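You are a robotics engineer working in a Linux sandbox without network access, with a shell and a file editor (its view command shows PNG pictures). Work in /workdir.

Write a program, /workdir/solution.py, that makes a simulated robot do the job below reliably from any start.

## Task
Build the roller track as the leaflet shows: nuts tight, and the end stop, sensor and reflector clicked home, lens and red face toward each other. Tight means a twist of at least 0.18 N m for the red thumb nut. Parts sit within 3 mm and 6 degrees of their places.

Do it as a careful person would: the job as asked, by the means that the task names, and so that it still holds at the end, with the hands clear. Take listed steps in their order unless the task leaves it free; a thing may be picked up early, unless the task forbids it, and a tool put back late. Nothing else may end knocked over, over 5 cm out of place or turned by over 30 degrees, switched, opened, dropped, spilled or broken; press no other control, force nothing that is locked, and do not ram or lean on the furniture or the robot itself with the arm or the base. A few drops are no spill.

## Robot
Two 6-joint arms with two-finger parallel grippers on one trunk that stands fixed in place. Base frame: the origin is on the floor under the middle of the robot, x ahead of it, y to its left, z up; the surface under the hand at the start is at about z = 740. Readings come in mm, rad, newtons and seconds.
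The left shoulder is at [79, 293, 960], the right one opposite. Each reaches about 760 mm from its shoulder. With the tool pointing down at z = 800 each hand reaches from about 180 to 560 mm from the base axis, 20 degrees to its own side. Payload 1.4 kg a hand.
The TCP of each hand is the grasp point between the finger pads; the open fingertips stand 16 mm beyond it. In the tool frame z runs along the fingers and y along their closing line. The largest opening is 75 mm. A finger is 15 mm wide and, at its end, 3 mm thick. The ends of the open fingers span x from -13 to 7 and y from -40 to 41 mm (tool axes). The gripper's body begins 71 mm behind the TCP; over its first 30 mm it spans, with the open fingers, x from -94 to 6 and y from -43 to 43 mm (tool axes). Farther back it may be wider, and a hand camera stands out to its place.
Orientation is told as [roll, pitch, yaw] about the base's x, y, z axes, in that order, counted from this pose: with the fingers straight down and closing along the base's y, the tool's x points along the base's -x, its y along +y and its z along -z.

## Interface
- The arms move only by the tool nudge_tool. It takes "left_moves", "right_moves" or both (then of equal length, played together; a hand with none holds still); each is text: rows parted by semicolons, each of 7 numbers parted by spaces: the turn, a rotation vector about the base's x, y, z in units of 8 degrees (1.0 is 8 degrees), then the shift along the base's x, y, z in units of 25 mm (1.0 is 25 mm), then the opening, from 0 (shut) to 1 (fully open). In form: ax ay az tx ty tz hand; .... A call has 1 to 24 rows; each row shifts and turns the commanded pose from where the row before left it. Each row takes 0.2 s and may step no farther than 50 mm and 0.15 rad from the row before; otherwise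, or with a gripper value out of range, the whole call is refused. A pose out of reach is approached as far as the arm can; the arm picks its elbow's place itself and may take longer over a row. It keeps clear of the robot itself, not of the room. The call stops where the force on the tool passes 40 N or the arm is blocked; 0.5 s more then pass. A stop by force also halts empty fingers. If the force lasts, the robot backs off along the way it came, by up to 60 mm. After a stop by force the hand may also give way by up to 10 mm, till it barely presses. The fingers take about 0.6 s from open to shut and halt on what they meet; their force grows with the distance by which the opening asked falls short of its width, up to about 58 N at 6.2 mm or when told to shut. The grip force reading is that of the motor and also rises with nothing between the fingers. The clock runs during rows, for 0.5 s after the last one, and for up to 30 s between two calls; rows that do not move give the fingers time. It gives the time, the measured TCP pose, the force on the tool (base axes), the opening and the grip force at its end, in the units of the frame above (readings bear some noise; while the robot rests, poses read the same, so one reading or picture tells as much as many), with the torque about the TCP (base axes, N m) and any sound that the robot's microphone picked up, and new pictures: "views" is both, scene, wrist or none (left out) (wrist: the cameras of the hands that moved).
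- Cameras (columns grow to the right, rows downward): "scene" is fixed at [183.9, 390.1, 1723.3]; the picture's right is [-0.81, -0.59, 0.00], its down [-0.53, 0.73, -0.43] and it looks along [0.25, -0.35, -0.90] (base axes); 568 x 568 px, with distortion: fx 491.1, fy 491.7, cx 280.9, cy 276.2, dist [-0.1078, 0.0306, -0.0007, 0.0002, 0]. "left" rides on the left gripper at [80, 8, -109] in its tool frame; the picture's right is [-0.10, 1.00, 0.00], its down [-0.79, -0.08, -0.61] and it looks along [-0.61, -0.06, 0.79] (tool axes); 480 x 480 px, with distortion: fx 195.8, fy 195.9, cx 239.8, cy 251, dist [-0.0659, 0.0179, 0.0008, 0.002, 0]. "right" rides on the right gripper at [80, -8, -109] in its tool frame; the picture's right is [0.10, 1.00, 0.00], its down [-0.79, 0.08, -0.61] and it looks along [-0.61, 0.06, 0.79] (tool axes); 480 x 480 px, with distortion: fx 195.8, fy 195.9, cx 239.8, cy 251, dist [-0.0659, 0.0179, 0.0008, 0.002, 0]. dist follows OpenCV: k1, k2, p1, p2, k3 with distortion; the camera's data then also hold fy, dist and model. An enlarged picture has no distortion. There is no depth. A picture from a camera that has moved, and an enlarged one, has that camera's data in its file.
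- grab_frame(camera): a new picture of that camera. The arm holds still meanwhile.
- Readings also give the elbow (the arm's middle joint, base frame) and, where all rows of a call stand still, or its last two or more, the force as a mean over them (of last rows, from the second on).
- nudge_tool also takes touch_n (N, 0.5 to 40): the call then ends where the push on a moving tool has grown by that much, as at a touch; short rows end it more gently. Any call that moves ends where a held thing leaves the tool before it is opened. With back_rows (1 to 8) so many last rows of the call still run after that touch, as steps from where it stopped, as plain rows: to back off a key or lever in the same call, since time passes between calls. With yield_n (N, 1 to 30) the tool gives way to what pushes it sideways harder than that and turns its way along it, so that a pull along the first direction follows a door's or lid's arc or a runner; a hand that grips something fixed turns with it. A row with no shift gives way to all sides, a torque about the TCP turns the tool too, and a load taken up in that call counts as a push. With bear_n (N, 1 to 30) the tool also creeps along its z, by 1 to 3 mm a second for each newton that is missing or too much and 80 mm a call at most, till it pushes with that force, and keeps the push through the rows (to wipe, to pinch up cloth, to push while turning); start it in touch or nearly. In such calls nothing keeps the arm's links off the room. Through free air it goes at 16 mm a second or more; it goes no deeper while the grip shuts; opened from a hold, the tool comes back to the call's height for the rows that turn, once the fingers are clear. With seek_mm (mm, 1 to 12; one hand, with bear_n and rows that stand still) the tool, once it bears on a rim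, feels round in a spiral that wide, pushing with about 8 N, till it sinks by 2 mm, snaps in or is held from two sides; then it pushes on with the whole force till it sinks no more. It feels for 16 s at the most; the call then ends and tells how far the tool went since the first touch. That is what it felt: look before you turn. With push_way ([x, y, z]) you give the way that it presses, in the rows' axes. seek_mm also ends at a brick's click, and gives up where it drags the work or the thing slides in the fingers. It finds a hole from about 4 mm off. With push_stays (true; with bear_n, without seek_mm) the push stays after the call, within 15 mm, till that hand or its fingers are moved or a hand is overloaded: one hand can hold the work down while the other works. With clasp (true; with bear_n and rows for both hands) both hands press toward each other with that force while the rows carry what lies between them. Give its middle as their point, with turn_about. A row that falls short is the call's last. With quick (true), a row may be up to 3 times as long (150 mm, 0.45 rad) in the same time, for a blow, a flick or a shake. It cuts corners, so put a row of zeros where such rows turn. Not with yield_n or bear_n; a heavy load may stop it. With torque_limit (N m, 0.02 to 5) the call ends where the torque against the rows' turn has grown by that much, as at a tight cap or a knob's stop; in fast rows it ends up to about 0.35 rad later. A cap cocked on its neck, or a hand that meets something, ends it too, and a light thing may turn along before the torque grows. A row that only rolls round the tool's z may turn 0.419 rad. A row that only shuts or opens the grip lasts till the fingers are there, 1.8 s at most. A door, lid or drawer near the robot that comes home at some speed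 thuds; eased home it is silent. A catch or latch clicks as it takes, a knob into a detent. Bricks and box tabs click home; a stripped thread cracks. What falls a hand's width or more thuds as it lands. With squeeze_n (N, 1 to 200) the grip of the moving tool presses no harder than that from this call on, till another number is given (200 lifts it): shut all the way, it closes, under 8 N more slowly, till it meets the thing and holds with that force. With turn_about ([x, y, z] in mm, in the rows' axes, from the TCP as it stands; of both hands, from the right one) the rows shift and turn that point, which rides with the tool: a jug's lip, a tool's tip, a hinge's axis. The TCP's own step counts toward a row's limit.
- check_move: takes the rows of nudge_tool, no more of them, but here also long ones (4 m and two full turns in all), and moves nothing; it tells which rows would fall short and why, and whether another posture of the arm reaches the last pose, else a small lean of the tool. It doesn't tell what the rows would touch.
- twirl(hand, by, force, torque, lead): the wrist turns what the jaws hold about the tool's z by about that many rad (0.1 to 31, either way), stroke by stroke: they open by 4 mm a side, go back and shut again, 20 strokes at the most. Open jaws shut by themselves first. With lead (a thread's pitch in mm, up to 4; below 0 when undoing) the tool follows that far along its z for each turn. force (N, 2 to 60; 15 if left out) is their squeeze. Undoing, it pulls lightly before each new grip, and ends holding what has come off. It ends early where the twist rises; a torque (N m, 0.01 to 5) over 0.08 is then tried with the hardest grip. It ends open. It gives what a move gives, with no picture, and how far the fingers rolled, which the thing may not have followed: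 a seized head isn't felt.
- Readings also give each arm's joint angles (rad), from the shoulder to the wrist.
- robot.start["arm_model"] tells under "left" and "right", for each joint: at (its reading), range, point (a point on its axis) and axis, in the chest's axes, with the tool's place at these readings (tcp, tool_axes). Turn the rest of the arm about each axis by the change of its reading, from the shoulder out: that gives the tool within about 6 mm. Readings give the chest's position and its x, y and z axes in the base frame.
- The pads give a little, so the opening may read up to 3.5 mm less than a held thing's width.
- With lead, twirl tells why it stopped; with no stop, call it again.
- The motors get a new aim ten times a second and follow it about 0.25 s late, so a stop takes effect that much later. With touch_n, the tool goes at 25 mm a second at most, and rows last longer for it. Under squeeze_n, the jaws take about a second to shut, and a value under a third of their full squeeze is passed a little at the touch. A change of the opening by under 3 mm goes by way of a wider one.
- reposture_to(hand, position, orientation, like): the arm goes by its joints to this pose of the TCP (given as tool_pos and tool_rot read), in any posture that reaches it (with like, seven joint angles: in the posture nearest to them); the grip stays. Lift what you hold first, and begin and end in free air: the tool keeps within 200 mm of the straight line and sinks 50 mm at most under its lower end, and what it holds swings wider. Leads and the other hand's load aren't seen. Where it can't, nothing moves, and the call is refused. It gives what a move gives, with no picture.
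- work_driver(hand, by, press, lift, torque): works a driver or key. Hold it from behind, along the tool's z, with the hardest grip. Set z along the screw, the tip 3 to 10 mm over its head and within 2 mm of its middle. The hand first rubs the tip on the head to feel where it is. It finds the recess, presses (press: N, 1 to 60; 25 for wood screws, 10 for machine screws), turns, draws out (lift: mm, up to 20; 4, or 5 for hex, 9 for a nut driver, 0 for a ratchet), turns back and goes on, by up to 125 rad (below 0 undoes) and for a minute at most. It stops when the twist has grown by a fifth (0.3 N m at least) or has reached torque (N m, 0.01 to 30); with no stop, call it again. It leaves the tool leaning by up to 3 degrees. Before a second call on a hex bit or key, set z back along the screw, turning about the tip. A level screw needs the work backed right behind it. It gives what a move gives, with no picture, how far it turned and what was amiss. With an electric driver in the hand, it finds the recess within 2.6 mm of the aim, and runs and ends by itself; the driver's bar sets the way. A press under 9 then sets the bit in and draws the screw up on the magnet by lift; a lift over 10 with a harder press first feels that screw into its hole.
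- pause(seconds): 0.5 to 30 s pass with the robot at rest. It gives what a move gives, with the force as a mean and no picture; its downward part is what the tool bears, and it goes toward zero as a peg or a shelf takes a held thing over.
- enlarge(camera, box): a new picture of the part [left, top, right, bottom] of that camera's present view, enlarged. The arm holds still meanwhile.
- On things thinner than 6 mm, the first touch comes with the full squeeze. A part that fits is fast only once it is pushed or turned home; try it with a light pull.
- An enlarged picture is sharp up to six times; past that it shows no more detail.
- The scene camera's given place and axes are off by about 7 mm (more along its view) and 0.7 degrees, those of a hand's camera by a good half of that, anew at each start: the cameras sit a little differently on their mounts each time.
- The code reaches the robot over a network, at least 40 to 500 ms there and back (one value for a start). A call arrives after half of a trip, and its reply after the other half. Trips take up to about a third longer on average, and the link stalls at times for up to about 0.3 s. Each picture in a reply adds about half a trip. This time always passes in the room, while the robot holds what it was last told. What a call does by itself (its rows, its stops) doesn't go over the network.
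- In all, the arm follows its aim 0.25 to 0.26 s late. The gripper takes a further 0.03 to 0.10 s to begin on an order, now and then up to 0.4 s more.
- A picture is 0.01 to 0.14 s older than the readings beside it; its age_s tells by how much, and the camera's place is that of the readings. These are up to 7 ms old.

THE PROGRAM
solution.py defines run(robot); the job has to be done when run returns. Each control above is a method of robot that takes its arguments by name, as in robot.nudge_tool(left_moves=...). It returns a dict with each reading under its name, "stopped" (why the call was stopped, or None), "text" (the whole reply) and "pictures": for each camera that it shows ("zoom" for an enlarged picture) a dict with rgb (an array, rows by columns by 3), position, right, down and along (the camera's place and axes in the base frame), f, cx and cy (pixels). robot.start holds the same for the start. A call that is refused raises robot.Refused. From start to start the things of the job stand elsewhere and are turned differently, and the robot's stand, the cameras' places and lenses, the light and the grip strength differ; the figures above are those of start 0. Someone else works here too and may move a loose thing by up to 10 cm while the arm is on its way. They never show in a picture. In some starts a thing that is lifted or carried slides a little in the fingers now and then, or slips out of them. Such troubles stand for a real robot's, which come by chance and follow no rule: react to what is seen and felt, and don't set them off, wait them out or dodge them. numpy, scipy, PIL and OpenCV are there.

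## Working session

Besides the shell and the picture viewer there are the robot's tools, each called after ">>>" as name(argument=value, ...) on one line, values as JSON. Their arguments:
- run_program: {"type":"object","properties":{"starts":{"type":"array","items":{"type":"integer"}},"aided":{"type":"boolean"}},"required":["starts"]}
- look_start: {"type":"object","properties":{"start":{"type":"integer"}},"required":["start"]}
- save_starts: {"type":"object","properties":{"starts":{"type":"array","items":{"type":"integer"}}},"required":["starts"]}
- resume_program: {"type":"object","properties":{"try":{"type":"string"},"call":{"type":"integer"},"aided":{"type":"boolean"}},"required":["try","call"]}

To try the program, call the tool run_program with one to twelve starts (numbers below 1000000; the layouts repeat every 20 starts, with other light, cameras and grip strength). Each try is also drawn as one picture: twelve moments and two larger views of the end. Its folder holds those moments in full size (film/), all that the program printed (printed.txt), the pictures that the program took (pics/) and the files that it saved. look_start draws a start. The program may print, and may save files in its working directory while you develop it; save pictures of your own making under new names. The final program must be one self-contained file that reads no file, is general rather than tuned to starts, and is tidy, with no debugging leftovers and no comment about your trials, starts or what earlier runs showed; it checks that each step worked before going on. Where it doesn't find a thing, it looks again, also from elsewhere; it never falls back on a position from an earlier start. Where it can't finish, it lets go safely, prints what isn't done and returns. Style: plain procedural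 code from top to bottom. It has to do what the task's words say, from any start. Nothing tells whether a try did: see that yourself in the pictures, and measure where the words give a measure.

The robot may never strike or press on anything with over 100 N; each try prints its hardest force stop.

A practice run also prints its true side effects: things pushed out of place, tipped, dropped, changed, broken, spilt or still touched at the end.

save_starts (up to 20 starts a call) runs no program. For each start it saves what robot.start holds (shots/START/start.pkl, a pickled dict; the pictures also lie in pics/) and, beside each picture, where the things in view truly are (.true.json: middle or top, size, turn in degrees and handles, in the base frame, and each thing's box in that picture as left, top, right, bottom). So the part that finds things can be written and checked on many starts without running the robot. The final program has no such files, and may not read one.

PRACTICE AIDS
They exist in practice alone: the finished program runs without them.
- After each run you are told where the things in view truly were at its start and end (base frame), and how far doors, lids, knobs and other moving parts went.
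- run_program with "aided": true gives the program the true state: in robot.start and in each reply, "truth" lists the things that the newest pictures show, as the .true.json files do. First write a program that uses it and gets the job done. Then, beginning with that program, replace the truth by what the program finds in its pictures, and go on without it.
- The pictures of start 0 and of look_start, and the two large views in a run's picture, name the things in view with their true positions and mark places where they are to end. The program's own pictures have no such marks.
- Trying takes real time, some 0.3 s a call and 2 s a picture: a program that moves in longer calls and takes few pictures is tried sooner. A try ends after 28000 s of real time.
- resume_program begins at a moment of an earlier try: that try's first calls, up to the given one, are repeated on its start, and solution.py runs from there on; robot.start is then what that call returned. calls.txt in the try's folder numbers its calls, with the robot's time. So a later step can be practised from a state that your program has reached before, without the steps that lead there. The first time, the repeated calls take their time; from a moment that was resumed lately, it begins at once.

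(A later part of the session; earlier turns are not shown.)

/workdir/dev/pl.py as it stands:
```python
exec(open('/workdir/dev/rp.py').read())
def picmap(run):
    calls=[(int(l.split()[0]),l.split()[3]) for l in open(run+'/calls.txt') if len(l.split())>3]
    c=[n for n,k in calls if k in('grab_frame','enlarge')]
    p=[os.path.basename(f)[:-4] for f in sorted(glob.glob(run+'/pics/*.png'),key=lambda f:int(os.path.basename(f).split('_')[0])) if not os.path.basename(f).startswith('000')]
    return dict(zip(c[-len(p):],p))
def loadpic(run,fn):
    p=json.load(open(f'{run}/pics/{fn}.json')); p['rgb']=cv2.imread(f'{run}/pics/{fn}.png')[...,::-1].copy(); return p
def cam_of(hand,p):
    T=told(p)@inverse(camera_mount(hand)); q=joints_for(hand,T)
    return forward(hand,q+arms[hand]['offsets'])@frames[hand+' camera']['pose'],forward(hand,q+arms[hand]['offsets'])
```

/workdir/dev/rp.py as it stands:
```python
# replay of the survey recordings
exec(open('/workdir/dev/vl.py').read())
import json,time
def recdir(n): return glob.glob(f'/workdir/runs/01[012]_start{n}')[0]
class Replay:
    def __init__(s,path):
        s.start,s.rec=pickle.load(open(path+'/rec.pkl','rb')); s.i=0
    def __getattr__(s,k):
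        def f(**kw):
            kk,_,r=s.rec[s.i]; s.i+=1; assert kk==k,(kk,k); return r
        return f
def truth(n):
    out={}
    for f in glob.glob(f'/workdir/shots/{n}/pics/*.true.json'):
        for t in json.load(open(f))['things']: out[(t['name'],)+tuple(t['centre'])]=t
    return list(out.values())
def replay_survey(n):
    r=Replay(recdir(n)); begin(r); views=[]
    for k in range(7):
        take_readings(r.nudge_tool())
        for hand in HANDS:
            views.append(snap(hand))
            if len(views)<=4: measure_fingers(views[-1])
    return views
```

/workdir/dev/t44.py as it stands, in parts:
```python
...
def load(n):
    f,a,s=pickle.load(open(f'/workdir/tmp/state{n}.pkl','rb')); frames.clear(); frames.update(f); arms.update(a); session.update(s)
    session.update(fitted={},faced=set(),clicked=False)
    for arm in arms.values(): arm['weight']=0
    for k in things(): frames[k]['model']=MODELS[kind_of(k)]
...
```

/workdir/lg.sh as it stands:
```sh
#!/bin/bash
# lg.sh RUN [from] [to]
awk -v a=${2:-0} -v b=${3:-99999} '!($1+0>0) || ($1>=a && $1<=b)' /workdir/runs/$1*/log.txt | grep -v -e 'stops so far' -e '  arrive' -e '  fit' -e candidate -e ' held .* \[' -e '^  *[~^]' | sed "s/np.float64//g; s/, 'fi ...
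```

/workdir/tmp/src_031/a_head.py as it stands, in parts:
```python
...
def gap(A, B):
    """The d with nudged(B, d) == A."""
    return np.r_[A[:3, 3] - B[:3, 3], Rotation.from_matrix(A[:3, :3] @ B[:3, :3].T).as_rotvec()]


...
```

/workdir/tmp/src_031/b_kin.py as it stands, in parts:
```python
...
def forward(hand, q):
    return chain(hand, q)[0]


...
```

View /workdir/tmp/a.png

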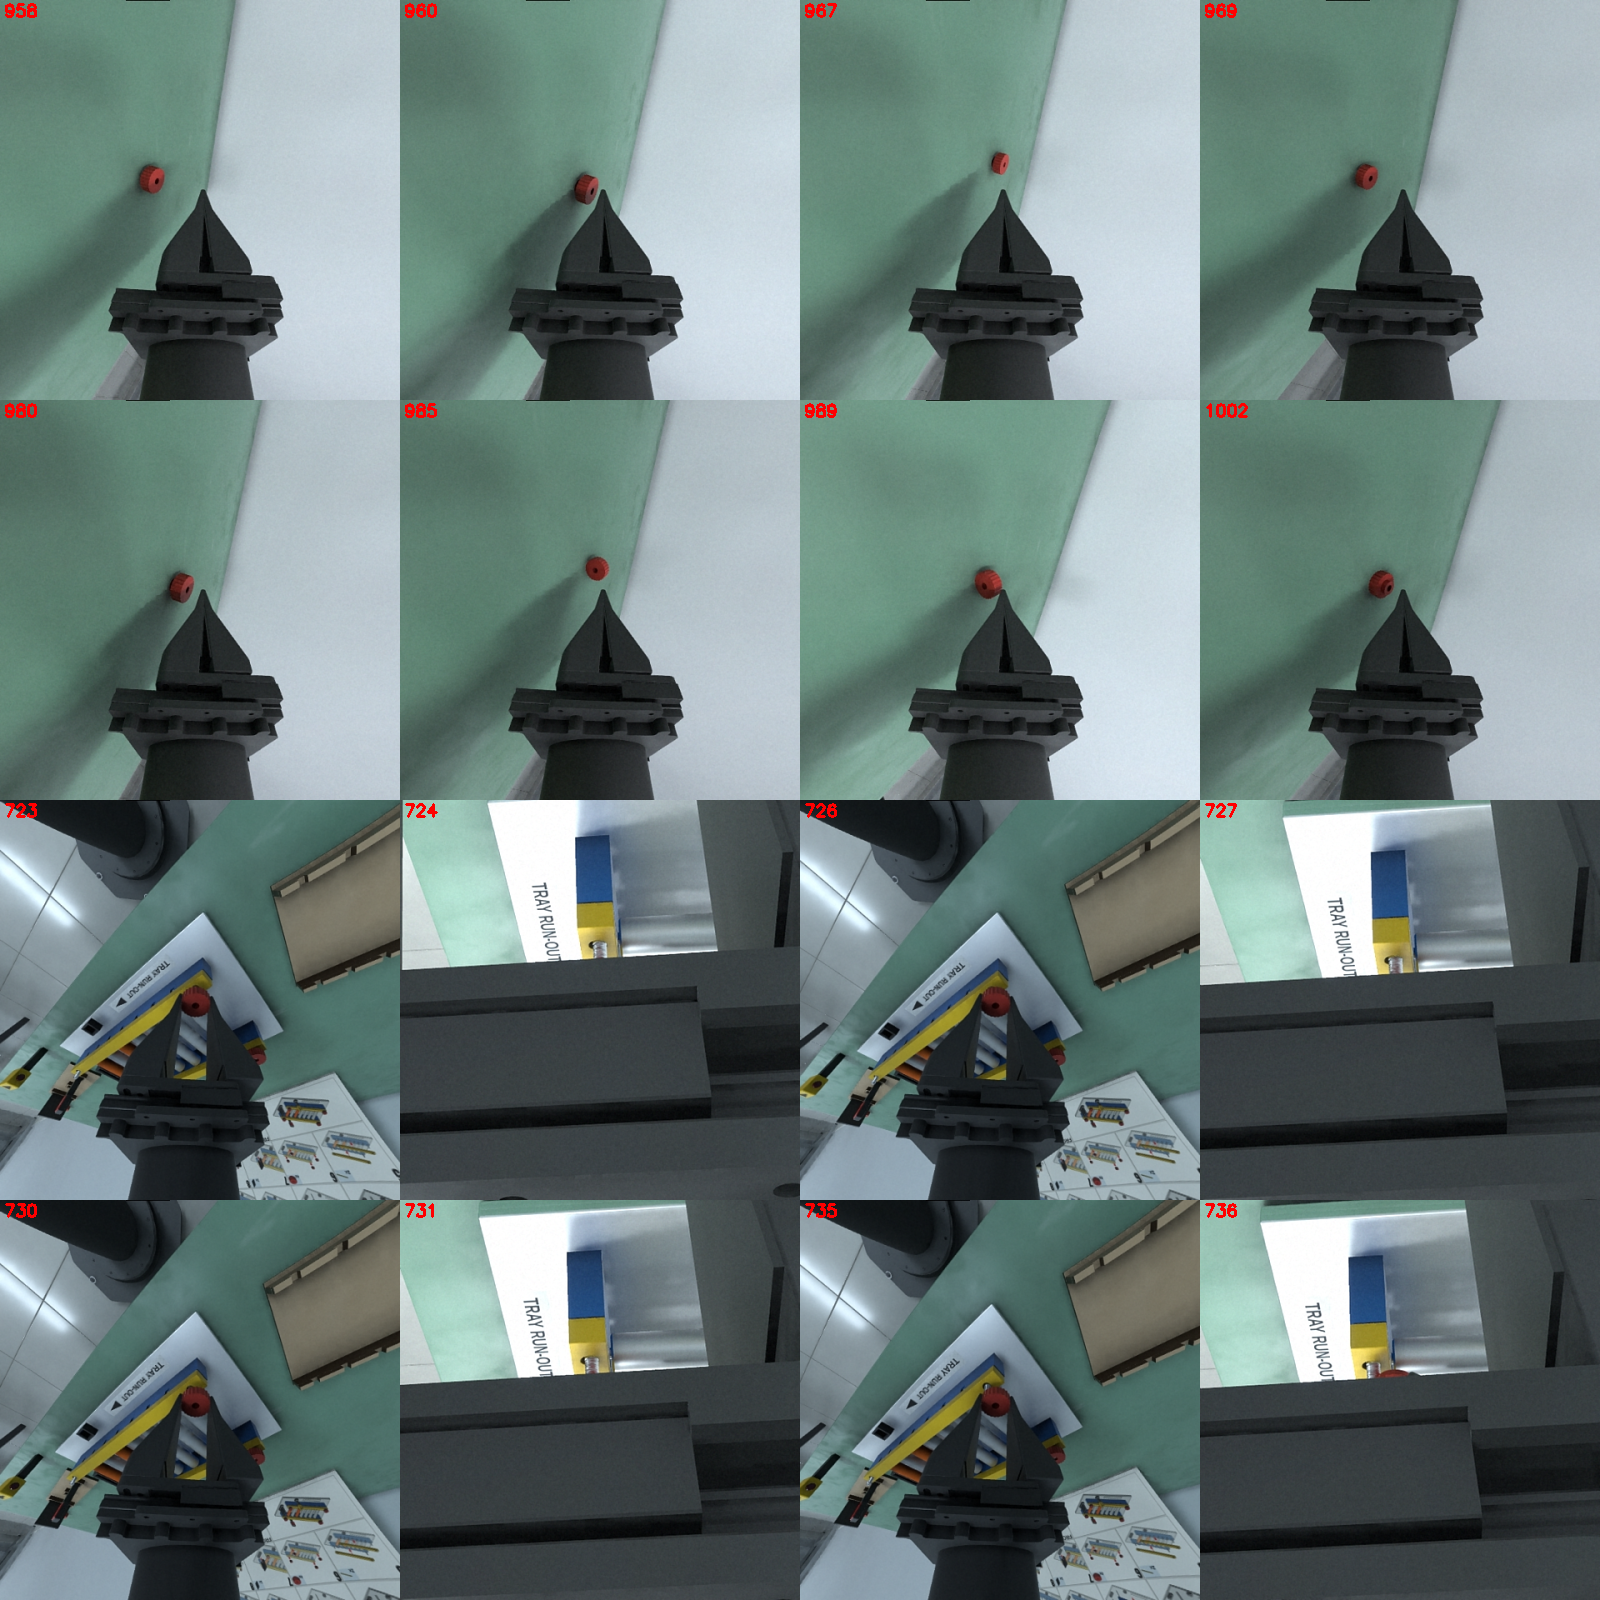

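```bash
cd /workdir && cat > dev/t65.py <<'E'
import pickle,glob,sys,numpy as np
np.set_printoptions(precision=0,suppress=True,linewidth=200)
for run in sorted(glob.glob('/workdir/runs/%s_*'%sys.argv[1])):
    L=pickle.load(open(run+'/arrive.pkl','rb'))
    free=[l for l in L if not l[8]]
    big=[l for l in free if np.abs(l[5]-l[6]).max()>0.04]
    print(run[-8:],len(free),'big',len(big), 'p50/90/99 |aim-read|',[np.round(1000*np.percentile([np.abs(l[5]-l[6]) for l in free],p,axis=0)) for p in (50,90,99)])
    last=-99
    for l in big:
        if l[0]-last>12: print('   ',l[0],l[1],'aim-read',1000*(l[5]-l[6]),'true-goal',1000*(l[4]-l[3]),'q',np.round(l[3]*100))
        last=l[0]
E
python dev/t65.py 031
```

```text
_start20 439 big 36 p50/90/99 |aim-read| [array([ 4., 13., 13., 13.,  6.,  6.]), array([10., 24., 37., 34., 22., 16.]), array([13., 34., 55., 43., 28., 25.])]
    443 right aim-read [  4.  28. -62.  28.   9.  15.] true-goal [ -6. -23.  49. -39. -23. -10.] q [ -5. 125.  59. 120. 226. 141.]
    540 left aim-read [  2. -17.  56. -33.  -7.  12.] true-goal [  2.  22. -38.  17.   1.  -5.] q [ 55. 117.  62. 147. 181. 203.]
    640 right aim-read [-11.  19. -47.  38. -23.  -2.] true-goal [-1. -0. 12. -5. -2. -0.] q [  83.   86.  119.  117.  133. -189.]
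    786 right aim-read [ -8.  20. -44.  43.  -8.  -6.] true-goal [ 1.  3.  3. -5. 23.  3.] q [  19.   78.  136.  109.  132. -189.]
    883 right aim-read [ -3. -12. -45.  37. -10.   2.] true-goal [  0.  -4.  16. -18.  -0.  -0.] q [  45.   79.  128.  107.  160. -163.]
    923 right aim-read [-10.  20. -43.  40.  -5.  -7.] true-goal [ 1. -4.  7. -6.  2.  0.] q [  27.   36.  203.   83.  132. -189.]
    1074 right aim-read [  7. -10. -40.  24.  14.  14.] true-goal [-0. -0. 10. -5. -0. -1.] q [ 22.  86. 103. 125. 157. 180.]
_start21 501 big 77 p50/90/99 |aim-read| [array([ 4., 16., 10., 10.,  6.,  7.]), array([10., 35., 42., 38., 15., 19.]), array([ 18.,  53., 112., 147.,  34.,  28.])]
    135 left aim-read [-18.  28.  23. -43. -26.  -7.] true-goal [  2.  -5. -12.  15.  15.  -1.] q [-16.  55. 195.  -6. 164.   8.]
    206 left aim-read [  2. -22.  -9.  47.  -6.   1.] true-goal [ -0.  -9.  53. -72.   0.   0.] q [ 61.  54. 178.  70. 144. -95.]
    241 left aim-read [ -2.  29. -83. 147. -17.   0.] true-goal [   1.  -42.  117. -147.    7.   -1.] q [ 60.  50. 190.  57. 145. -96.]
    319 right aim-read [  4.  47. -37.  11.   5. -29.] true-goal [  1. -15.  21. -14.  -7.   8.] q [  25.   74.  116.  125.  161. -158.]
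    355 right aim-read [  5.  46. -33.  10.   4. -22.] true-goal [ 1. -8. 10. -9. -7.  2.] q [  38.   84.   99.  132.  161. -145.]
    514 right aim-read [  2.  43.  -9. -15.  -4. -14.] true-goal [-0. -8.  3. -4.  1. -2.] q [ 58.  90. 119.  92. 166.  58.]
    542 right aim-read [ -7.  -9.  39. -44. -13. -23.] true-goal [  2.   3. -33.  14.  -0.  -3.] q [-55.   5. 184. 108. 154. -20.]
    578 right aim-read [  5.  26.  17. -43.  11. -23.] true-goal [ -0.   7. -11.  10.  -3.  -0.] q [ 13. 117.  95. 109. 227. 168.]
    750 left aim-read [ 11.  30. -40.  26.   8.  15.] true-goal [-5.  1.  9. -9. -9.  0.] q [ 16.  81. 127. 106. 156. 173.]
    828 left aim-read [ -4.   3. -54.  34.  -9.  -3.] true-goal [  9.   3. -12.  11.  31.  13.] q [  26.   83.  111.  122.  137. -160.]
    841 right aim-read [  2. -12.  41. -31.  -8. -12.] true-goal [ -3.  23. -32.  17.   6.   0.] q [ 97. 102.  84.  76. 153.  -6.]
    889 left aim-read [  8.  28. -42.  34.  23.  20.] true-goal [ 0. -4.  1. -3.  1. -3.] q [ 35.  45. 189.  91. 181. 198.]
    910 left aim-read [  7.  27. -42.  33.  11.  12.] true-goal [-1. -3.  5. -5. -1.  3.] q [ 35.  45. 189.  90. 181. 199.]
    986 right aim-read [ -7.  36. -58.  93.  -6.  -5.] true-goal [  -4.  -22.   35. -102.   -4.   -3.] q [  48.  112.   62.  149.  133. -194.]
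    1027 left aim-read [-10.  39. -71.  38. -25. -16.] true-goal [ 12. -23.  54. -35.  21.   9.] q [  35.   90.   85.  139.  161. -148.]
    1056 left aim-read [ -8.  20. -44.  20. -22.  -6.] true-goal [  6.   3.  23. -35.  12.  -1.] q [  21.   37.  170.  107.  161. -163.]
    1090 right aim-read [ -5.  38. -16.  42. -12.  -1.] true-goal [  0. -26.  -6. -34.   2.  -3.] q [ 57. 119.  52. 108. 178.  54.]
    1105 left aim-read [ -4.  35. -51.  15. -13. -19.] true-goal [  8. -10.  17. -13.   5.  10.] q [  16.   65.  128.  122.  160. -114.]
    1153 left aim-read [  2.  48. -40.   6. -14. -42.] true-goal [ 13.  -7.  42. -34.   8.   9.] q [ 38.  38. 137. 132. 154. -75.]
_start22 451 big 31 p50/90/99 |aim-read| [array([ 4., 14., 15.,  9.,  5.,  5.]), array([ 9., 28., 35., 24., 11., 11.]), array([13., 54., 87., 45., 18., 16.])]
    82 left aim-read [  7.  10. -47.  14.  -2.   6.] true-goal [ -8.  -3.  50. -25.   2.   2.] q [ 57. 110.  67. 105. 114. -90.]
    417 left aim-read [ -0.   3. -58.  36.   2.  -3.] true-goal [  2. -13.  32. -25.  -3.   5.] q [ 70. 100. 100.  78. 141.  78.]
    478 right aim-read [ -4.  -0.  41. -40.  -9.   4.] true-goal [  1.  15. -20.  17.   3.   1.] q [ -3. 117.  95.  49. 156.  -3.]
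    528 right aim-read [ -6.  -3.  41. -29.   4.  -1.] true-goal [  3.   7. -18.   3.   0.  -2.] q [-22. 105. 105.  59. 166. 175.]
    555 left aim-read [  4.  26. -42.  21.  12.   2.] true-goal [  4.  -7.  21. -18.  -5.  10.] q [ 87.  49. 155. 127. 156.   9.]
    614 left aim-read [  4.  59. -98.  55.   7.   4.] true-goal [  2. -43.  76. -45.   4.   1.] q [ 50. 114.  61. 148. 182. 189.]
    778 left aim-read [  8.  11. -48.  25.   0.   4.] true-goal [ -5. -18.   7.  -3.  -7.  -7.] q [ 44.  57. 161.  82. 156. 147.]
    811 right aim-read [  5.   3.  45. -32.   3.  -1.] true-goal [  0.   9. -34.  19.   2.  -6.] q [  90.  104.   94.  103.  158. -148.]
_start23 591 big 33 p50/90/99 |aim-read| [array([ 3., 15., 12.,  8.,  6.,  5.]), array([ 8., 27., 33., 19., 10., 11.]), array([13., 40., 55., 39., 18., 20.])]
    79 left aim-read [-6. 25. 20. 55. 21. -5.] true-goal [ -0.  -0.   1. -50. -13.  -0.] q [-17. 101. 115.  45. 160.   0.]
    163 left aim-read [ -3.   9.   6. -45.  11.   1.] true-goal [ 1.  1. -2. 13.  1.  4.] q [  9.  68. 210. -61. 165.   5.]
    385 left aim-read [  1.  55. -73.  31.   3.  -1.] true-goal [  7. -35.  63. -33.  -1.   7.] q [ 69. 100.  97. 106. 167.  70.]
    415 left aim-read [  8.  -2. -42.  24.   3.   7.] true-goal [ 0. -2. -0. -3.  0. -0.] q [-37. 106. 104. 105. 157. -54.]
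    554 right aim-read [  1.  -4. -52.  31.   1.   0.] true-goal [  0. -15.  26.  -5.  -0.  -0.] q [  6. 115.  83. 104. 175. 159.]
    708 left aim-read [  3.   2. -40.  22.   1.   4.] true-goal [ -0.  -9.  15. -14.  -0.  -0.] q [  21.   71.  134.  110.  129. -161.]
    964 left aim-read [  2.  35. -42.  16.  -5.   6.] true-goal [ 1. -9. 13. -6.  0. -1.] q [ 85.  90. 114. 121. 181. 198.]
    1004 left aim-read [  3.  36. -42.  19.  -7.   9.] true-goal [-1. -6.  7. -5.  2. -3.] q [ 85.  90. 115. 119. 181. 198.]
    1017 left aim-read [  2.   5. -41.  14.   0.   3.] true-goal [ 0. -1.  0.  4.  0. -0.] q [  84.   83.  111.  121.  129. -163.]
    1360 right aim-read [  6.  39. -62.  31.   7.  10.] true-goal [ -2. -26.  39. -16.   2.   0.] q [ 62. 120.  52. 111. 179.  58.]
    1391 right aim-read [  1.  67. -16.  72. -22.   7.] true-goal [ -3. -49. 158. -68.  15.   2.] q [ 62. 134.  24. 128. 177.  58.]
    1459 right aim-read [  1.  18. -56.  18.  -3.   1.] true-goal [  0.   6.  18. -13.  -1.   0.] q [ 63. 118.  50. 110. 182.  58.]
    1503 left aim-read [ 18.  44. -39.  17.  16.  -4.] true-goal [ -5.  -5.   5.   0. -14.  -1.] q [  10.   80.  104.  130.  161. -147.]
    1538 right aim-read [ -2.   7. -66.  37.   7.  -2.] true-goal [  0. -27.  35. -25.   2.  -1.] q [ 63. 113.  59. 109. 181.  58.]
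_start30 631 big 72 p50/90/99 |aim-read| [array([ 4., 16., 10.,  9.,  4.,  5.]), array([10., 27., 39., 32., 10., 11.]), array([14., 35., 62., 52., 15., 16.])]
    529 right aim-read [  2.   2.  41. -20.   5.  -3.] true-goal [  3.   1. -22.   4.   6.   5.] q [  -2.  131.   58.  101.  158. -154.]
    1363 right aim-read [  4. -27.  -0.  40.   2.   6.] true-goal [-0.  4.  1. -8. -0.  0.] q [-11. 115. 142. -52. 149. 153.]
    1376 right aim-read [  5. -22. -11.  44.   3.   7.] true-goal [-0. -2.  9. -9. -0.  0.] q [-10. 102. 136. -15. 150. 151.]
    1396 right aim-read [  6. -25.  -6.  40.   5.   4.] true-goal [ 0.  1. -1. -6.  0.  0.] q [-10. 114. 141. -50. 150. 153.]
_start31 367 big 7 p50/90/99 |aim-read| [array([ 3., 14.,  9.,  7.,  5.,  5.]), array([ 8., 22., 23., 15., 10., 10.]), array([15., 33., 55., 33., 16., 16.])]
    127 left aim-read [  5. -49. 126. -90.   5.   9.] true-goal [   3.   67. -136.   88.   -1.   -2.] q [-16. 139.  50.  27. 112. -28.]
    523 left aim-read [  5.  -2. -42.  23.   4.   6.] true-goal [-1. -7. 11. -3. -1. -0.] q [ 60.  87.  96. 112. 150.  62.]
_start36 447 big 24 p50/90/99 |aim-read| [array([ 4., 14., 10.,  9.,  5.,  6.]), array([ 9., 25., 28., 20., 10., 13.]), array([12., 41., 80., 47., 13., 19.])]
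    807 right aim-read [  7.  -6.  43. -26.  -3. -10.] true-goal [  3.  10. -44.  34.  -1.   5.] q [  54.  111.   65.  140.  131. -167.]
    911 right aim-read [  2. -29.  87. -46.   8.  -7.] true-goal [  2.  29. -49.  31.   0.  -3.] q [  54.  121.   56.  140.  131. -167.]
    1138 right aim-read [ 4.  6. 49. 14.  7. -8.] true-goal [  5. -27. -23. -30.  -6.   2.] q [ 64. 115.  45. 110. 180.  55.]
_start38 60 big 1 p50/90/99 |aim-read| [array([ 3., 14.,  7.,  7.,  4.,  7.]), array([ 5., 20., 15., 13.,  8., 11.]), array([ 9., 31., 33., 23., 13., 13.])]
    62 left aim-read [ -1.  38. -42.  35.  -0.  -2.] true-goal [ -0. -23.  24. -21.  -0.   0.] q [-12.  94.  49. 132. 156.  -2.]
```

```bash
cd /workdir && for r in 029_start0 029_start3 029_start5 029_start16 031_start20 031_start21 031_start22 031_start23 031_start30 031_start31 031_start36 031_start38; do echo == $r; grep -E " (take .* rail .*'width': 25.8|width rail . (2|0|-)|miss rail|held rail|TROUBLE|park rail)" runs/$r/log.txt | grep -A6 "25.8" | sed "s/, 'width.*}//" | cut -c1-130 | head -22; done
```

```text
== 029_start0
  84  136.2 take left rail 2 {'pitch': 40 [687.42, 211.81, 739.65] 0.13
  96  157.0 miss rail 2 [-5.86, -0.35, 0.25, 0.01, -0.01, 0.01]
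  97  158.4 width rail 2 24.8
  99  160.7 held rail 2 [ 26.66 -15.87  36.79] [-139.3    0.4   89.4]
  99  160.7 park rail 2 [550.0, 260.0, 739.65] 90.0
 102  169.0 TROUBLE the rail 2 has slipped out
 103  170.6 TROUBLE the arm did not get there: stopped in row 1 (left hand): the held thing left the tool; the commanded pose is n
== 029_start3
  68  103.8 take left rail 1 {'pitch': 30 [621.56, 417.64, 740.57] 0.01
  77  125.3 miss rail 1 [0.25, 0.35, 0.16, -0.0, 0.0, -0.01]
  78  126.7 width rail 1 24.8
  80  128.8 held rail 1 [15.67 16.08 40.31] [-149.9    0.1   90.4]
  80  128.8 park rail 1 [610.0, 400.0, 740.55] 59.99999999999999
  82  133.8 held rail 1 [15.51 16.08 40.24] [-149.8    0.    90.4]
  93  151.4 TROUBLE the rail 1 had moved
--
 126  198.9 take left rail 2 {'pitch': 55 [734.17, 420.56, 740.27] 0.13
 138  219.8 miss rail 2 [-0.36, 0.24, 2.06, -0.0, -0.02, -0.0]
 139  221.2 width rail 2 24.8
 141  223.3 held rail 2 [27.02 16.08 28.99] [-124.2   -0.    89.9]
 141  223.3 park rail 2 [570.0, 280.0, 740.29] 90.0
 143  229.2 held rail 2 [26.93 16.1  28.55] [-124.3   -0.1   89.9]
 157  252.5 miss rail 2 [-0.6, 1.3, 0.1, -0.0, 0.0, -0.0]
== 029_start5
== 029_start16
  75  104.6 take left rail 2 {'pitch': 30 [622.03, 435.96, 740.35] 0.01
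  85  120.3 miss rail 2 [0.03, -0.77, 0.19, 0.0, -0.0, 0.0]
  86  121.5 width rail 2 24.8
  88  123.5 held rail 2 [15.1  16.02 40.27] [-150.2    0.2   89.7]
  88  123.5 park rail 2 [530.0, 420.0, 740.36] 90.0
  90  128.5 held rail 2 [15.35 16.01 40.3 ] [-150.     0.2   89.8]
 101  145.5 miss rail 2 [0.04, -0.67, 0.04, 0.0, -0.0, -0.0]
== 031_start20
  79  116.0 take left rail 2 {'pitch': 40 [687.49, 213.84, 739.86] 0.12
  89  134.8 miss rail 2 [-0.54, -0.58, -0.55, 0.0, -0.0, -0.0]
  90  136.1 width rail 2 24.8
  92  138.2 TROUBLE the rail 2 has slipped out
  93  139.4 TROUBLE the arm did not get there: stopped in row 1 (left hand): the held thing left the tool; the commanded pose is n
  99  146.4 take left rail 2 {'pitch': 40 [679.36, 220.87, 740.17] 0.03
 108  160.6 miss rail 2 [0.41, -0.97, 0.29, 0.0, 0.0, 0.0]
 109  161.9 width rail 2 24.8
 111  164.0 held rail 2 [ 20.04 -15.85  37.54] [-140.1    0.2   89.9]
 111  164.0 park rail 2 [550.0, 260.0, 740.17] 90.0
 114  170.8 held rail 2 [ 20.04 -15.85  37.58] [-140.     0.2   89.9]
 125  189.2 miss rail 2 [-0.14, -0.68, -0.28, 0.01, 0.0, -0.0]
== 031_start21
 119  180.8 take left rail 2 {'pitch': 40 [690.33, 351.5, 739.71] 0.16
 130  200.0 miss rail 2 [-0.41, 0.01, 0.13, -0.0, -0.0, -0.0]
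 131  201.3 width rail 2 24.8
 133  203.3 held rail 2 [21.51 16.16 37.43] [-139.8    0.1   89.9]
 133  203.3 park rail 2 [530.0, 400.0, 739.69] 105.00000000000001
 136  210.4 held rail 2 [21.52 16.16 37.43] [-139.8    0.1   89.9]
 154  237.7 miss rail 2 [0.78, -6.22, -10.81, 0.02, -0.01, 0.0]
== 031_start22
 110  147.0 take left rail 2 {'pitch': 30 [639.29, 320.57, 736.99] 0.01
 123  167.5 miss rail 2 [-0.12, 0.12, 1.3, 0.0, -0.01, 0.0]
 124  168.7 width rail 2 24.8
 126  170.7 held rail 2 [ 13.93 -15.84  38.77] [-149.7    0.2   89.5]
 126  170.7 park rail 2 [550.0, 300.0, 736.96] 90.0
 128  175.9 held rail 2 [ 16.65 -15.82  42.74] [-147.5    0.4   89.9]
 140  193.8 miss rail 2 [0.18, -0.23, 1.35, 0.01, 0.0, -0.01]
== 031_start23
  67   99.2 take left rail 1 {'pitch': 30 [618.98, 419.14, 738.52] 0.01
  80  124.3 miss rail 1 [-11.02, -1.95, -0.02, -0.01, -0.06, 0.01]
  81  125.5 width rail 1 0.0
  84  128.7 TROUBLE the fingers missed the rail 1
  86  132.1 take left rail 1 {'pitch': 30 [619.15, 418.97, 738.7] 0.01
  96  147.2 miss rail 1 [-0.85, -0.87, -0.92, 0.0, 0.01, 0.0]
  97  148.4 width rail 1 24.9
  99  150.5 held rail 1 [15.26 15.9  41.57] [-151.1    0.3   90.1]
  99  150.5 park rail 1 [610.0, 400.0, 738.72] 59.99999999999999
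 101  155.5 held rail 1 [15.18 15.89 41.36] [-150.9    0.3   90.1]
 115  176.3 miss rail 1 [1.65, 1.78, 0.69, 0.0, 0.01, 0.0]
--
 144  213.1 take left rail 2 {'pitch': 55 [731.0, 421.21, 739.41] 0.11
 157  237.3 miss rail 2 [0.56, -0.28, 0.93, 0.0, -0.01, -0.0]
 158  238.4 width rail 2 24.9
 160  240.5 held rail 2 [24.92 16.02 30.08] [-124.7    0.1   90. ]
 160  240.5 park rail 2 [570.0, 280.0, 739.39] 90.0
 162  246.2 held rail 2 [25.14 16.01 30.72] [-124.7    0.1   90. ]
 179  270.6 miss rail 2 [0.21, 1.17, -0.76, -0.0, 0.0, 0.01]
== 031_start30
  46   78.7 take left rail 2 {'pitch': 20 [596.95, 351.95, 739.51] 0.04
  59  104.1 miss rail 2 [0.87, -0.69, 1.54, 0.01, 0.01, 0.01]
  60  105.7 width rail 2 24.9
  62  108.0 held rail 2 [ 9.69 15.88 42.  ] [-160.7    0.5   89.6]
  62  108.0 park rail 2 [570.0, 360.0, 739.53] 75.0
  64  114.1 held rail 2 [ 9.51 15.88 42.1 ] [-160.6    0.5   89.6]
  75  135.5 miss rail 2 [-0.8, -0.47, -0.72, -0.0, 0.0, -0.0]
--
  97  174.1 take left rail 1 {'pitch': 35 [669.33, 353.53, 740.57] 0.13
 110  201.6 miss rail 1 [0.09, 0.02, 1.49, 0.0, -0.0, 0.01]
 111  203.1 width rail 1 24.9
 113  205.4 held rail 1 [18.29 15.79 37.65] [-144.7    0.1   89.5]
 113  205.4 park rail 1 [570.0, 360.0, 740.55] 75.0
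 116  213.3 held rail 1 [18.27 15.77 37.92] [-144.7    0.1   89.5]
 131  240.4 miss rail 1 [-0.34, -0.3, 0.69, -0.0, 0.01, 0.0]
== 031_start31
  71  106.3 take left rail 1 {'pitch': 30 [640.62, 361.27, 737.25] 0.06
  80  125.7 miss rail 1 [1.39, -0.47, 0.82, -0.0, 0.0, -0.02]
  81  126.9 width rail 1 24.8
  83  128.8 held rail 1 [ 14.57 -15.94  39.77] [-150.2   -0.1   90.5]
  83  128.8 park rail 1 [590.0, 500.0, 737.26] 150.0
  86  135.1 held rail 1 [ 14.49 -15.93  39.79] [-150.3   -0.1   90.4]
 100  154.8 miss rail 1 [0.94, -0.99, 1.92, 0.02, -0.02, 0.0]
--
 125  182.8 take left rail 2 {'pitch': 60 [798.11, 422.3, 738.08] 1.83
 138  206.4 miss rail 2 [1.74, -0.24, -0.02, 0.0, 0.0, -0.01]
 139  207.6 width rail 2 24.8
 141  209.5 held rail 2 [25.74 79.93 27.79] [-119.4    0.2   90.5]
 141  209.5 park rail 2 [550.0, 540.0, 738.04] 165.0
 144  216.8 held rail 2 [25.74 79.93 27.79] [-119.4    0.2   90.5]
 160  238.4 miss rail 2 [0.11, -0.04, -0.95, 0.0, 0.01, 0.0]
== 031_start36
  95  128.8 take left rail 2 {'pitch': 30 [621.85, 437.29, 738.35] 0.01
 108  149.9 miss rail 2 [0.08, -0.03, 1.04, -0.0, -0.01, 0.0]
 109  151.2 width rail 2 25.0
 111  153.2 held rail 2 [16.38 16.22 39.25] [-149.8    0.2   89.8]
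 111  153.2 park rail 2 [530.0, 440.0, 738.37] 90.0
 113  158.1 held rail 2 [16.27 16.21 39.26] [-149.7    0.1   90. ]
 124  175.5 miss rail 2 [-0.07, -0.9, -0.72, -0.0, 0.0, -0.0]
== 031_start38
  43   57.5 take left rail 1 {'pitch': 20 [589.72, 378.57, 740.46] 0.02
  56   76.8 miss rail 1 [1.65, 0.4, 1.32, 0.0, 0.0, 0.0]
  57   78.0 width rail 1 24.7
  59   80.0 held rail 1 [ 9.39 16.12 42.28] [-160.7    0.4   89.9]
  59   80.0 park rail 1 [570.0, 380.0, 740.5] 119.99999999999999
  60   82.3 TROUBLE the arm did not get there: stopped in row 8 (left hand): the held thing left the tool; the commanded pose is n
  83  121.8 TROUBLE the rail 1 had moved
```

```bash
cd /workdir && cat > dev/t66.py <<'E'
import re,glob,sys,numpy as np
np.set_printoptions(precision=1,suppress=True,linewidth=200)
for run in sorted(glob.glob('/workdir/runs/029_*')+glob.glob('/workdir/runs/031_*')+glob.glob('/workdir/runs/03[2-9]_*')):
    if len(sys.argv)>1 and sys.argv[1] not in run: continue
    last=None; n=0; out=[]; k=0
    for l in open(run+'/log.txt'):
        if ' width ' in l: last=None; k=0; n+=1
        if 'slipped out' in l or 'left the tool' in l and 'TROUBLE' in l: out.append('%s OUT(grip %d)'%(l.split()[0],n))
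        m=re.match(r'\s*(\d+)\s+\S+ held (.*?) \[(.*?)\] \[(.*?)\]',l)
        if m:
            p=np.array(m[3].split(),float); a=np.array(m[4].split(),float); k+=1
            if last is not None and k==2:
                d=p-last[0]; da=(a-last[1]+180)%360-180
                if np.abs(d).max()>1.5 or np.abs(da).max()>1.5: out.append('%s %s %s %s'%(m[1],m[2],d,da))
            last=p,a
    print(run[-12:],n,'grips:',' | '.join(out))
E
python dev/t66.py; grep -h -o "text.\{0,300\}" runs/031_start38/printed.txt | head -3; python - <<'E'
import pickle
for s,c in ((38,60),(20,91),(20,93),(21,580),(21,581),(21,582)):
    R=pickle.load(open(f'/workdir/runs/031_start{s}/rec.pkl','rb'))
    for r in R:
        if r[0]==c: print(s,c,r[1],r[3].get('stopped'),{k:v for k,v in r[3].items() if 'grip' in k or k in('heard',)})
E
W=160 ./lg.sh 031_start21 565 590
```

```text
s/029_start0 21 grips: 102 OUT(grip 2) | 103 OUT(grip 2)
/029_start11 3 grips: 
/029_start16 14 grips: 
s/029_start3 16 grips: 
s/029_start5 17 grips: 813 OUT(grip 14) | 824 OUT(grip 14) | 836 OUT(grip 14) | 1073 OUT(grip 16) | 1085 OUT(grip 16)
s/029_start7 3 grips: 
/031_start20 22 grips: 92 OUT(grip 2) | 93 OUT(grip 2) | 865 nut 4 [ 1.8 -0.  -0.4] [ 2.5  4.9 -1.7]
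/031_start21 26 grips: 580 OUT(grip 16) | 1087 reflector [-4.   0.1 -0.7] [ 0.1 -5.   0.1]
/031_start22 20 grips: 83 rail 1 [-19.2  -0.4   8.6] [0.9 0.4 1.2] | 128 rail 2 [2.7 0.  4. ] [2.2 0.2 0.4] | 505 nut 4 [2.2 0.  4.7] [ 2.8 -5.7 -1.9]
/031_start23 25 grips: 558 strip 2 [ 0.9 -0.   0.5] [0.6 1.7 0.1] | 1093 sensor [-0.5  0.5 11.7] [-0.4 -5.3  0. ]
/031_start30 18 grips: 
/031_start31 20 grips: 
/031_start36 23 grips: 
/031_start38 1 grips: 60 OUT(grip 1)
38 60 nudge_tool stopped in row 8 (left hand): the held thing left the tool; the commanded pose is now the measured one {'left_gripper_width': 0.0, 'left_grip_force': 39.7, 'right_gripper_width': 25.7, 'right_grip_force': 0.1}
20 91 nudge_tool None {'left_gripper_width': 0.0, 'left_grip_force': 44.8, 'right_gripper_width': 25.6, 'right_grip_force': 0.1}
20 93 nudge_tool stopped in row 1 (left hand): the held thing left the tool; the commanded pose is now the measured one {'left_gripper_width': 0.0, 'left_grip_force': 43.8, 'right_gripper_width': 25.6, 'right_grip_force': 0.2}
21 580 nudge_tool stopped in row 7 (right hand): the held thing left the tool; the commanded pose is now the measured one {'left_gripper_width': 22.8, 'left_grip_force': 0.1, 'right_gripper_width': 0.0, 'right_grip_force': 39.0}
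21 581 nudge_tool None {'left_gripper_width': 22.8, 'left_grip_force': 0.0, 'right_gripper_width': 0.0, 'right_grip_force': 39.5}
21 582 nudge_tool None {'left_gripper_width': 22.8, 'left_grip_force': 0.1, 'right_gripper_width': 0.0, 'right_grip_force': 39.4}
 569  811.4 FITTED orange 2 True [[-1.04, -0.49, -0.06], [0.71, -0.48, -0.19]]
 569  811.4 CHECKPOINT orange 2 fitted resume at 567
 569  811.4 STEP orange 2 took 44
 569  811.4 take right strip 1 {pitch: 40, width: 16, opening: 28, loose: 28} [561.52, -362.33, 741.15] 0.38
 578  831.4 miss strip 1 [0.76, -0.46, 0.32, -0.0, 0.0, 0.0]
 579  832.6 width strip 1 15.0
 580  834.7 TROUBLE the arm did not get there: stopped in row 7 (right hand): the held thing left the tool; the commanded pose is now the measured one
 586  841.1 take right strip 1 {pitch: 30, width: 16, opening: 28, loose: 28} [564.28, -364.12, 741.17] 0.3
```

```bash
cd /workdir
cat dev/ed.py dev/t63.py dev/t44.py dev/ph.py; nproc; free -g | head -2; python - <<'E'
import pickle,glob,numpy as np,sys
sys.path.insert(0,'/workdir')
src=''.join(open(f).read() for f in sorted(glob.glob('/workdir/src/[a-y]_*.py')))
exec(src)
for run in sorted(glob.glob('/workdir/runs/031_*')):
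    L=[l for l in pickle.load(open(run+'/arrive.pkl','rb')) if not l[8]]
    e=np.array([gap(forward(l[1],l[4]),forward(l[1],l[3])) for l in L]); m=np.linalg.norm(e[:,:3],axis=1); r=np.linalg.norm(e[:,3:],axis=1)
    print(run[-2:],np.round(np.percentile(m,[50,75,90,97]),1),np.round(1000*np.percentile(r,[50,75,90,97])),[(m+100*r>t).sum() for t in (7,9,12)],len(L))
E
```

```text
def sub(path, old, new, count=1):
    path='/workdir/src/'+path+'.py' if '/' not in path else path
    s=open(path).read(); assert s.count(old)>=1, (path, old); assert count!=1 or s.count(old)==1, ('many',path,old); open(path,'w').write(s.replace(old,new))
def between(path, a, b, new):
    path='/workdir/src/'+path+'.py' if '/' not in path else path
    s=open(path).read(); i=s.index(a); j=s.index(b,i+1) if b else len(s); open(path,'w').write(s[:i]+new+s[j:])
# dry run with lookouts
__name__='x'
exec(open('/workdir/dev/t44.py').read())
def setq(hand,T): arms[hand]['read']=joints_for(hand,T)-arms[hand]['offsets']; arms[hand]['wobble']=np.zeros(6)
def follow(paths,*a,**k): pass
def look(*a): pass
def note(kind,*a):
    if kind=='lookout':
        e=a[2]; MSG.append('| %s az %.0f dip %.0f r %.0f at %s'%(a[0][0],np.degrees(np.arctan2(e[1],e[0])),np.degrees(np.arcsin(e[2]/np.linalg.norm(e))),np.linalg.norm(e),a[1].round()))
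for n in map(int,sys.argv[1:]):
    load(n); MSG.clear()
    try: bring_plate()
    except Trouble as e: setpose('plate',plate_goal())
    print('L',n,'plate',where('plate')[:2,3].round())
    for kind,places in leaflet():
        name=next_part(kind,places[0]); points,entry,_=ENTRIES[kind]
        try:
            hand=fetch(name,places,entry+10); grip=arms[hand]['grip']; MSG.clear()
            frames[name].update(parent=hand,pose=inverse(grip['held']))
            place=min(places,key=lambda p:strain(hand,where('plate')@p@grip['held'])); MSG.append(name+' -> '+desc(hand,grip,where('plate')@place))
            setq(hand,raised(hand,tool_for(hand,where('plate')@place,entry),22)); setq(other(hand),rest_pose(other(hand)))
            e=where(hand+' camera')[:3,3]-(where('plate')@place)[:3,3]-(entry+22)*UP; MSG.append('own az %.0f dip %.0f'%(np.degrees(np.arctan2(e[1],e[0])),np.degrees(np.arcsin(e[2]/np.linalg.norm(e)))))
            t=time.time(); post_lookout(hand,shift(0,0,entry)@where('plate')@place,points); MSG.append('%.1fs'%(time.time()-t)); arms[hand]['holds']=None
        except Trouble as e: MSG.append('!!!'+str(e)); place=places[0]
        frames[name].update(parent='plate',pose=place); session['fitted'][name]=place
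        print('    ',' '.join(MSG))
# offline dry run of the whole plan on the surveyed layouts
exec(open('/workdir/dev/rp.py').read())
def load(n):
    f,a,s=pickle.load(open(f'/workdir/tmp/state{n}.pkl','rb')); frames.clear(); frames.update(f); arms.update(a); session.update(s)
    session.update(fitted={},faced=set(),clicked=False)
    for arm in arms.values(): arm['weight']=0
    for k in things(): frames[k]['model']=MODELS[kind_of(k)]
def setpose(name,T): frames[name].update(parent='table',pose=inverse(where('table'))@T)
MSG=[]
def desc(hand,grip,T,how='held'):
    G=T@grip[how]; return f"{hand[0]}{grip['pitch']}{'t' if grip['width']==25.8 else ''}/{strain(hand,G):.1f}"
def take_up(hand,name,grip): MSG.append(f"{name}:"+desc(hand,grip,where(name),'taken')+('' if np.allclose(grip['taken'],grip['held']) else 'LEAN%.0f'%np.degrees(np.linalg.norm(gap(grip['taken'],grip['held'])[3:])))); arms[hand].update(holds=name,grip=grip)
def set_down(hand,pose):
    name=arms[hand]['holds']; arms[hand]['holds']=None; MSG.append('park(%.0f,%.0f,%.0f)%s;'%(*pose[:2,3],pose[2,3]-where('table')[2,3],desc(hand,arms[hand]['grip'],pose))); setpose(name,pose)
def drag(hand,name,tool,way,length):
    MSG.append('%s:drag%d@%.0f/%.1f;'%(name,length,np.degrees(np.arccos(-tool[2,2])),strain(hand,tool))); setpose(name,shift(*length*way)@where(name))
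def draw_plate(goal): setpose('plate',goal)
if __name__=='__main__':
  for n in map(int,sys.argv[1:]):
    load(n); t=time.time(); MSG.clear()
    try: bring_plate()
    except Trouble as e: MSG.append('!!!'+str(e)); setpose('plate',plate_goal())
    print('L',n,'plate',where('plate')[:2,3].round(),*[m for m in MSG if '!' in m or 'drag' in m],len(MSG)); worst=0
    for kind,places in leaflet():
        MSG.clear(); name=next_part(kind,places[0])
        try:
            hand=fetch(name,places,ENTRIES[kind][1]+10); grip=arms[hand]['grip']; arms[hand]['holds']=None
            place=min(places,key=lambda p:strain(hand,where('plate')@p@grip['held'])); MSG.append('-> '+desc(hand,grip,where('plate')@place))
            if not holdable(name,where('plate')@place,grip,'held'): MSG.append('!!!COLLIDES')
        except Trouble as e: MSG.append('!!!'+str(e)); place=places[0]
        frames[name].update(parent='plate',pose=place); session['fitted'][name]=place
        if kind=='nut' and max(len(turning_range(h,name)) for h in HANDS)<80: MSG.append('!range%d'%(2.5*max(len(turning_range(h,name)) for h in HANDS)))
        m=' '.join(MSG)
        if len(MSG)>5 or '!' in m or re.search(r'/(2.[3-9]|3\.)',m) or len(sys.argv)==2: print('    ',m)
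    print('     %.0f s'%(time.time()-t),flush=True)
# replay of a phase of a recorded run, from a checkpoint
exec(open('/workdir/dev/pl.py').read())
class Feeder:
    def __init__(s,run):
        s.run='/workdir/runs/'+run; s.rec={c:(k,kw,r) for c,k,kw,r in pickle.load(open(s.run+'/rec.pkl','rb'))}; s.map=picmap(s.run); s.call=0
        s.off=min(s.rec)-1 if False else 0
    def grab_frame(s,camera): return {'pictures':{camera:loadpic(s.run,s.map[s.call])}}
    def enlarge(s,camera,box): return {'pictures':{'zoom':loadpic(s.run,s.map[s.call+1])}}
    def events(s,a,b):
        for c in range(a,b+1):
            if c not in s.rec: continue
            k,kw,r=s.rec[c]; s.call=c
            if k=='nudge_tool': take_readings(r)
            yield c,k,kw,r
def load_ck(run,n):
    f,a,s,calls=pickle.load(open(f'/workdir/runs/{run}/ck/{n}.pkl','rb'))
    frames.clear(); frames.update({k:{**v,'model':v['model'] if k=='table' else MODELS[kind_of(k)] if v['model'] else None} for k,v in f.items()})
    arms.update(a); session.update({'turned':{},**s}); session['robot']=Feeder(run); return session['robot']
def eul(T): return np.round(Rotation.from_matrix(T[:3,:3]).as_euler('xyz',degrees=True),2)
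def draw(view,items,k=2,path=None):
    im=cv2.resize(view['rgb'].astype(np.uint8)[...,::-1],None,fx=k,fy=k,interpolation=cv2.INTER_CUBIC)
    for model,T,others,col in items:
        pts=edge_samples(view,model,T,others,3)[0]
        for x,y in np.round((project(view,apply(T,pts))+.5)*k-.5).astype(int):
            if 0<=x<im.shape[1] and 0<=y<im.shape[0]: im[y:y+2,x:x+2]=col
    if path: cv2.imwrite(path,im)
    return im
2
               total        used        free      shared  buff/cache   available
Mem:               3           0           3           0           0           3
20 [2.3 3.7 5.3 9.5] [ 8. 12. 22. 30.] [np.int64(48), np.int64(31), np.int64(14)] 439
21 [ 2.6  4.4  7.6 19.7] [ 8. 14. 24. 54.] [np.int64(93), np.int64(64), np.int64(38)] 501
22 [2.4 3.6 5.6 8.8] [ 7. 10. 15. 22.] [np.int64(44), np.int64(24), np.int64(9)] 451
23 [2.3 3.7 5.3 8.1] [ 6.  9. 14. 20.] [np.int64(47), np.int64(24), np.int64(10)] 591
30 [2.  3.3 4.9 7.1] [ 6.  9. 13. 17.] [np.int64(46), np.int64(14), np.int64(1)] 631
31 [1.9 3.2 4.5 6.5] [ 5.  9. 13. 17.] [np.int64(17), np.int64(5), np.int64(3)] 367
36 [2.  3.6 5.3 9.5] [ 6. 10. 13. 21.] [np.int64(40), np.int64(20), np.int64(12)] 447
38 [2.3 3.6 4.5 5.8] [ 6. 11. 13. 18.] [np.int64(2), np.int64(1), np.int64(0)] 60
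```

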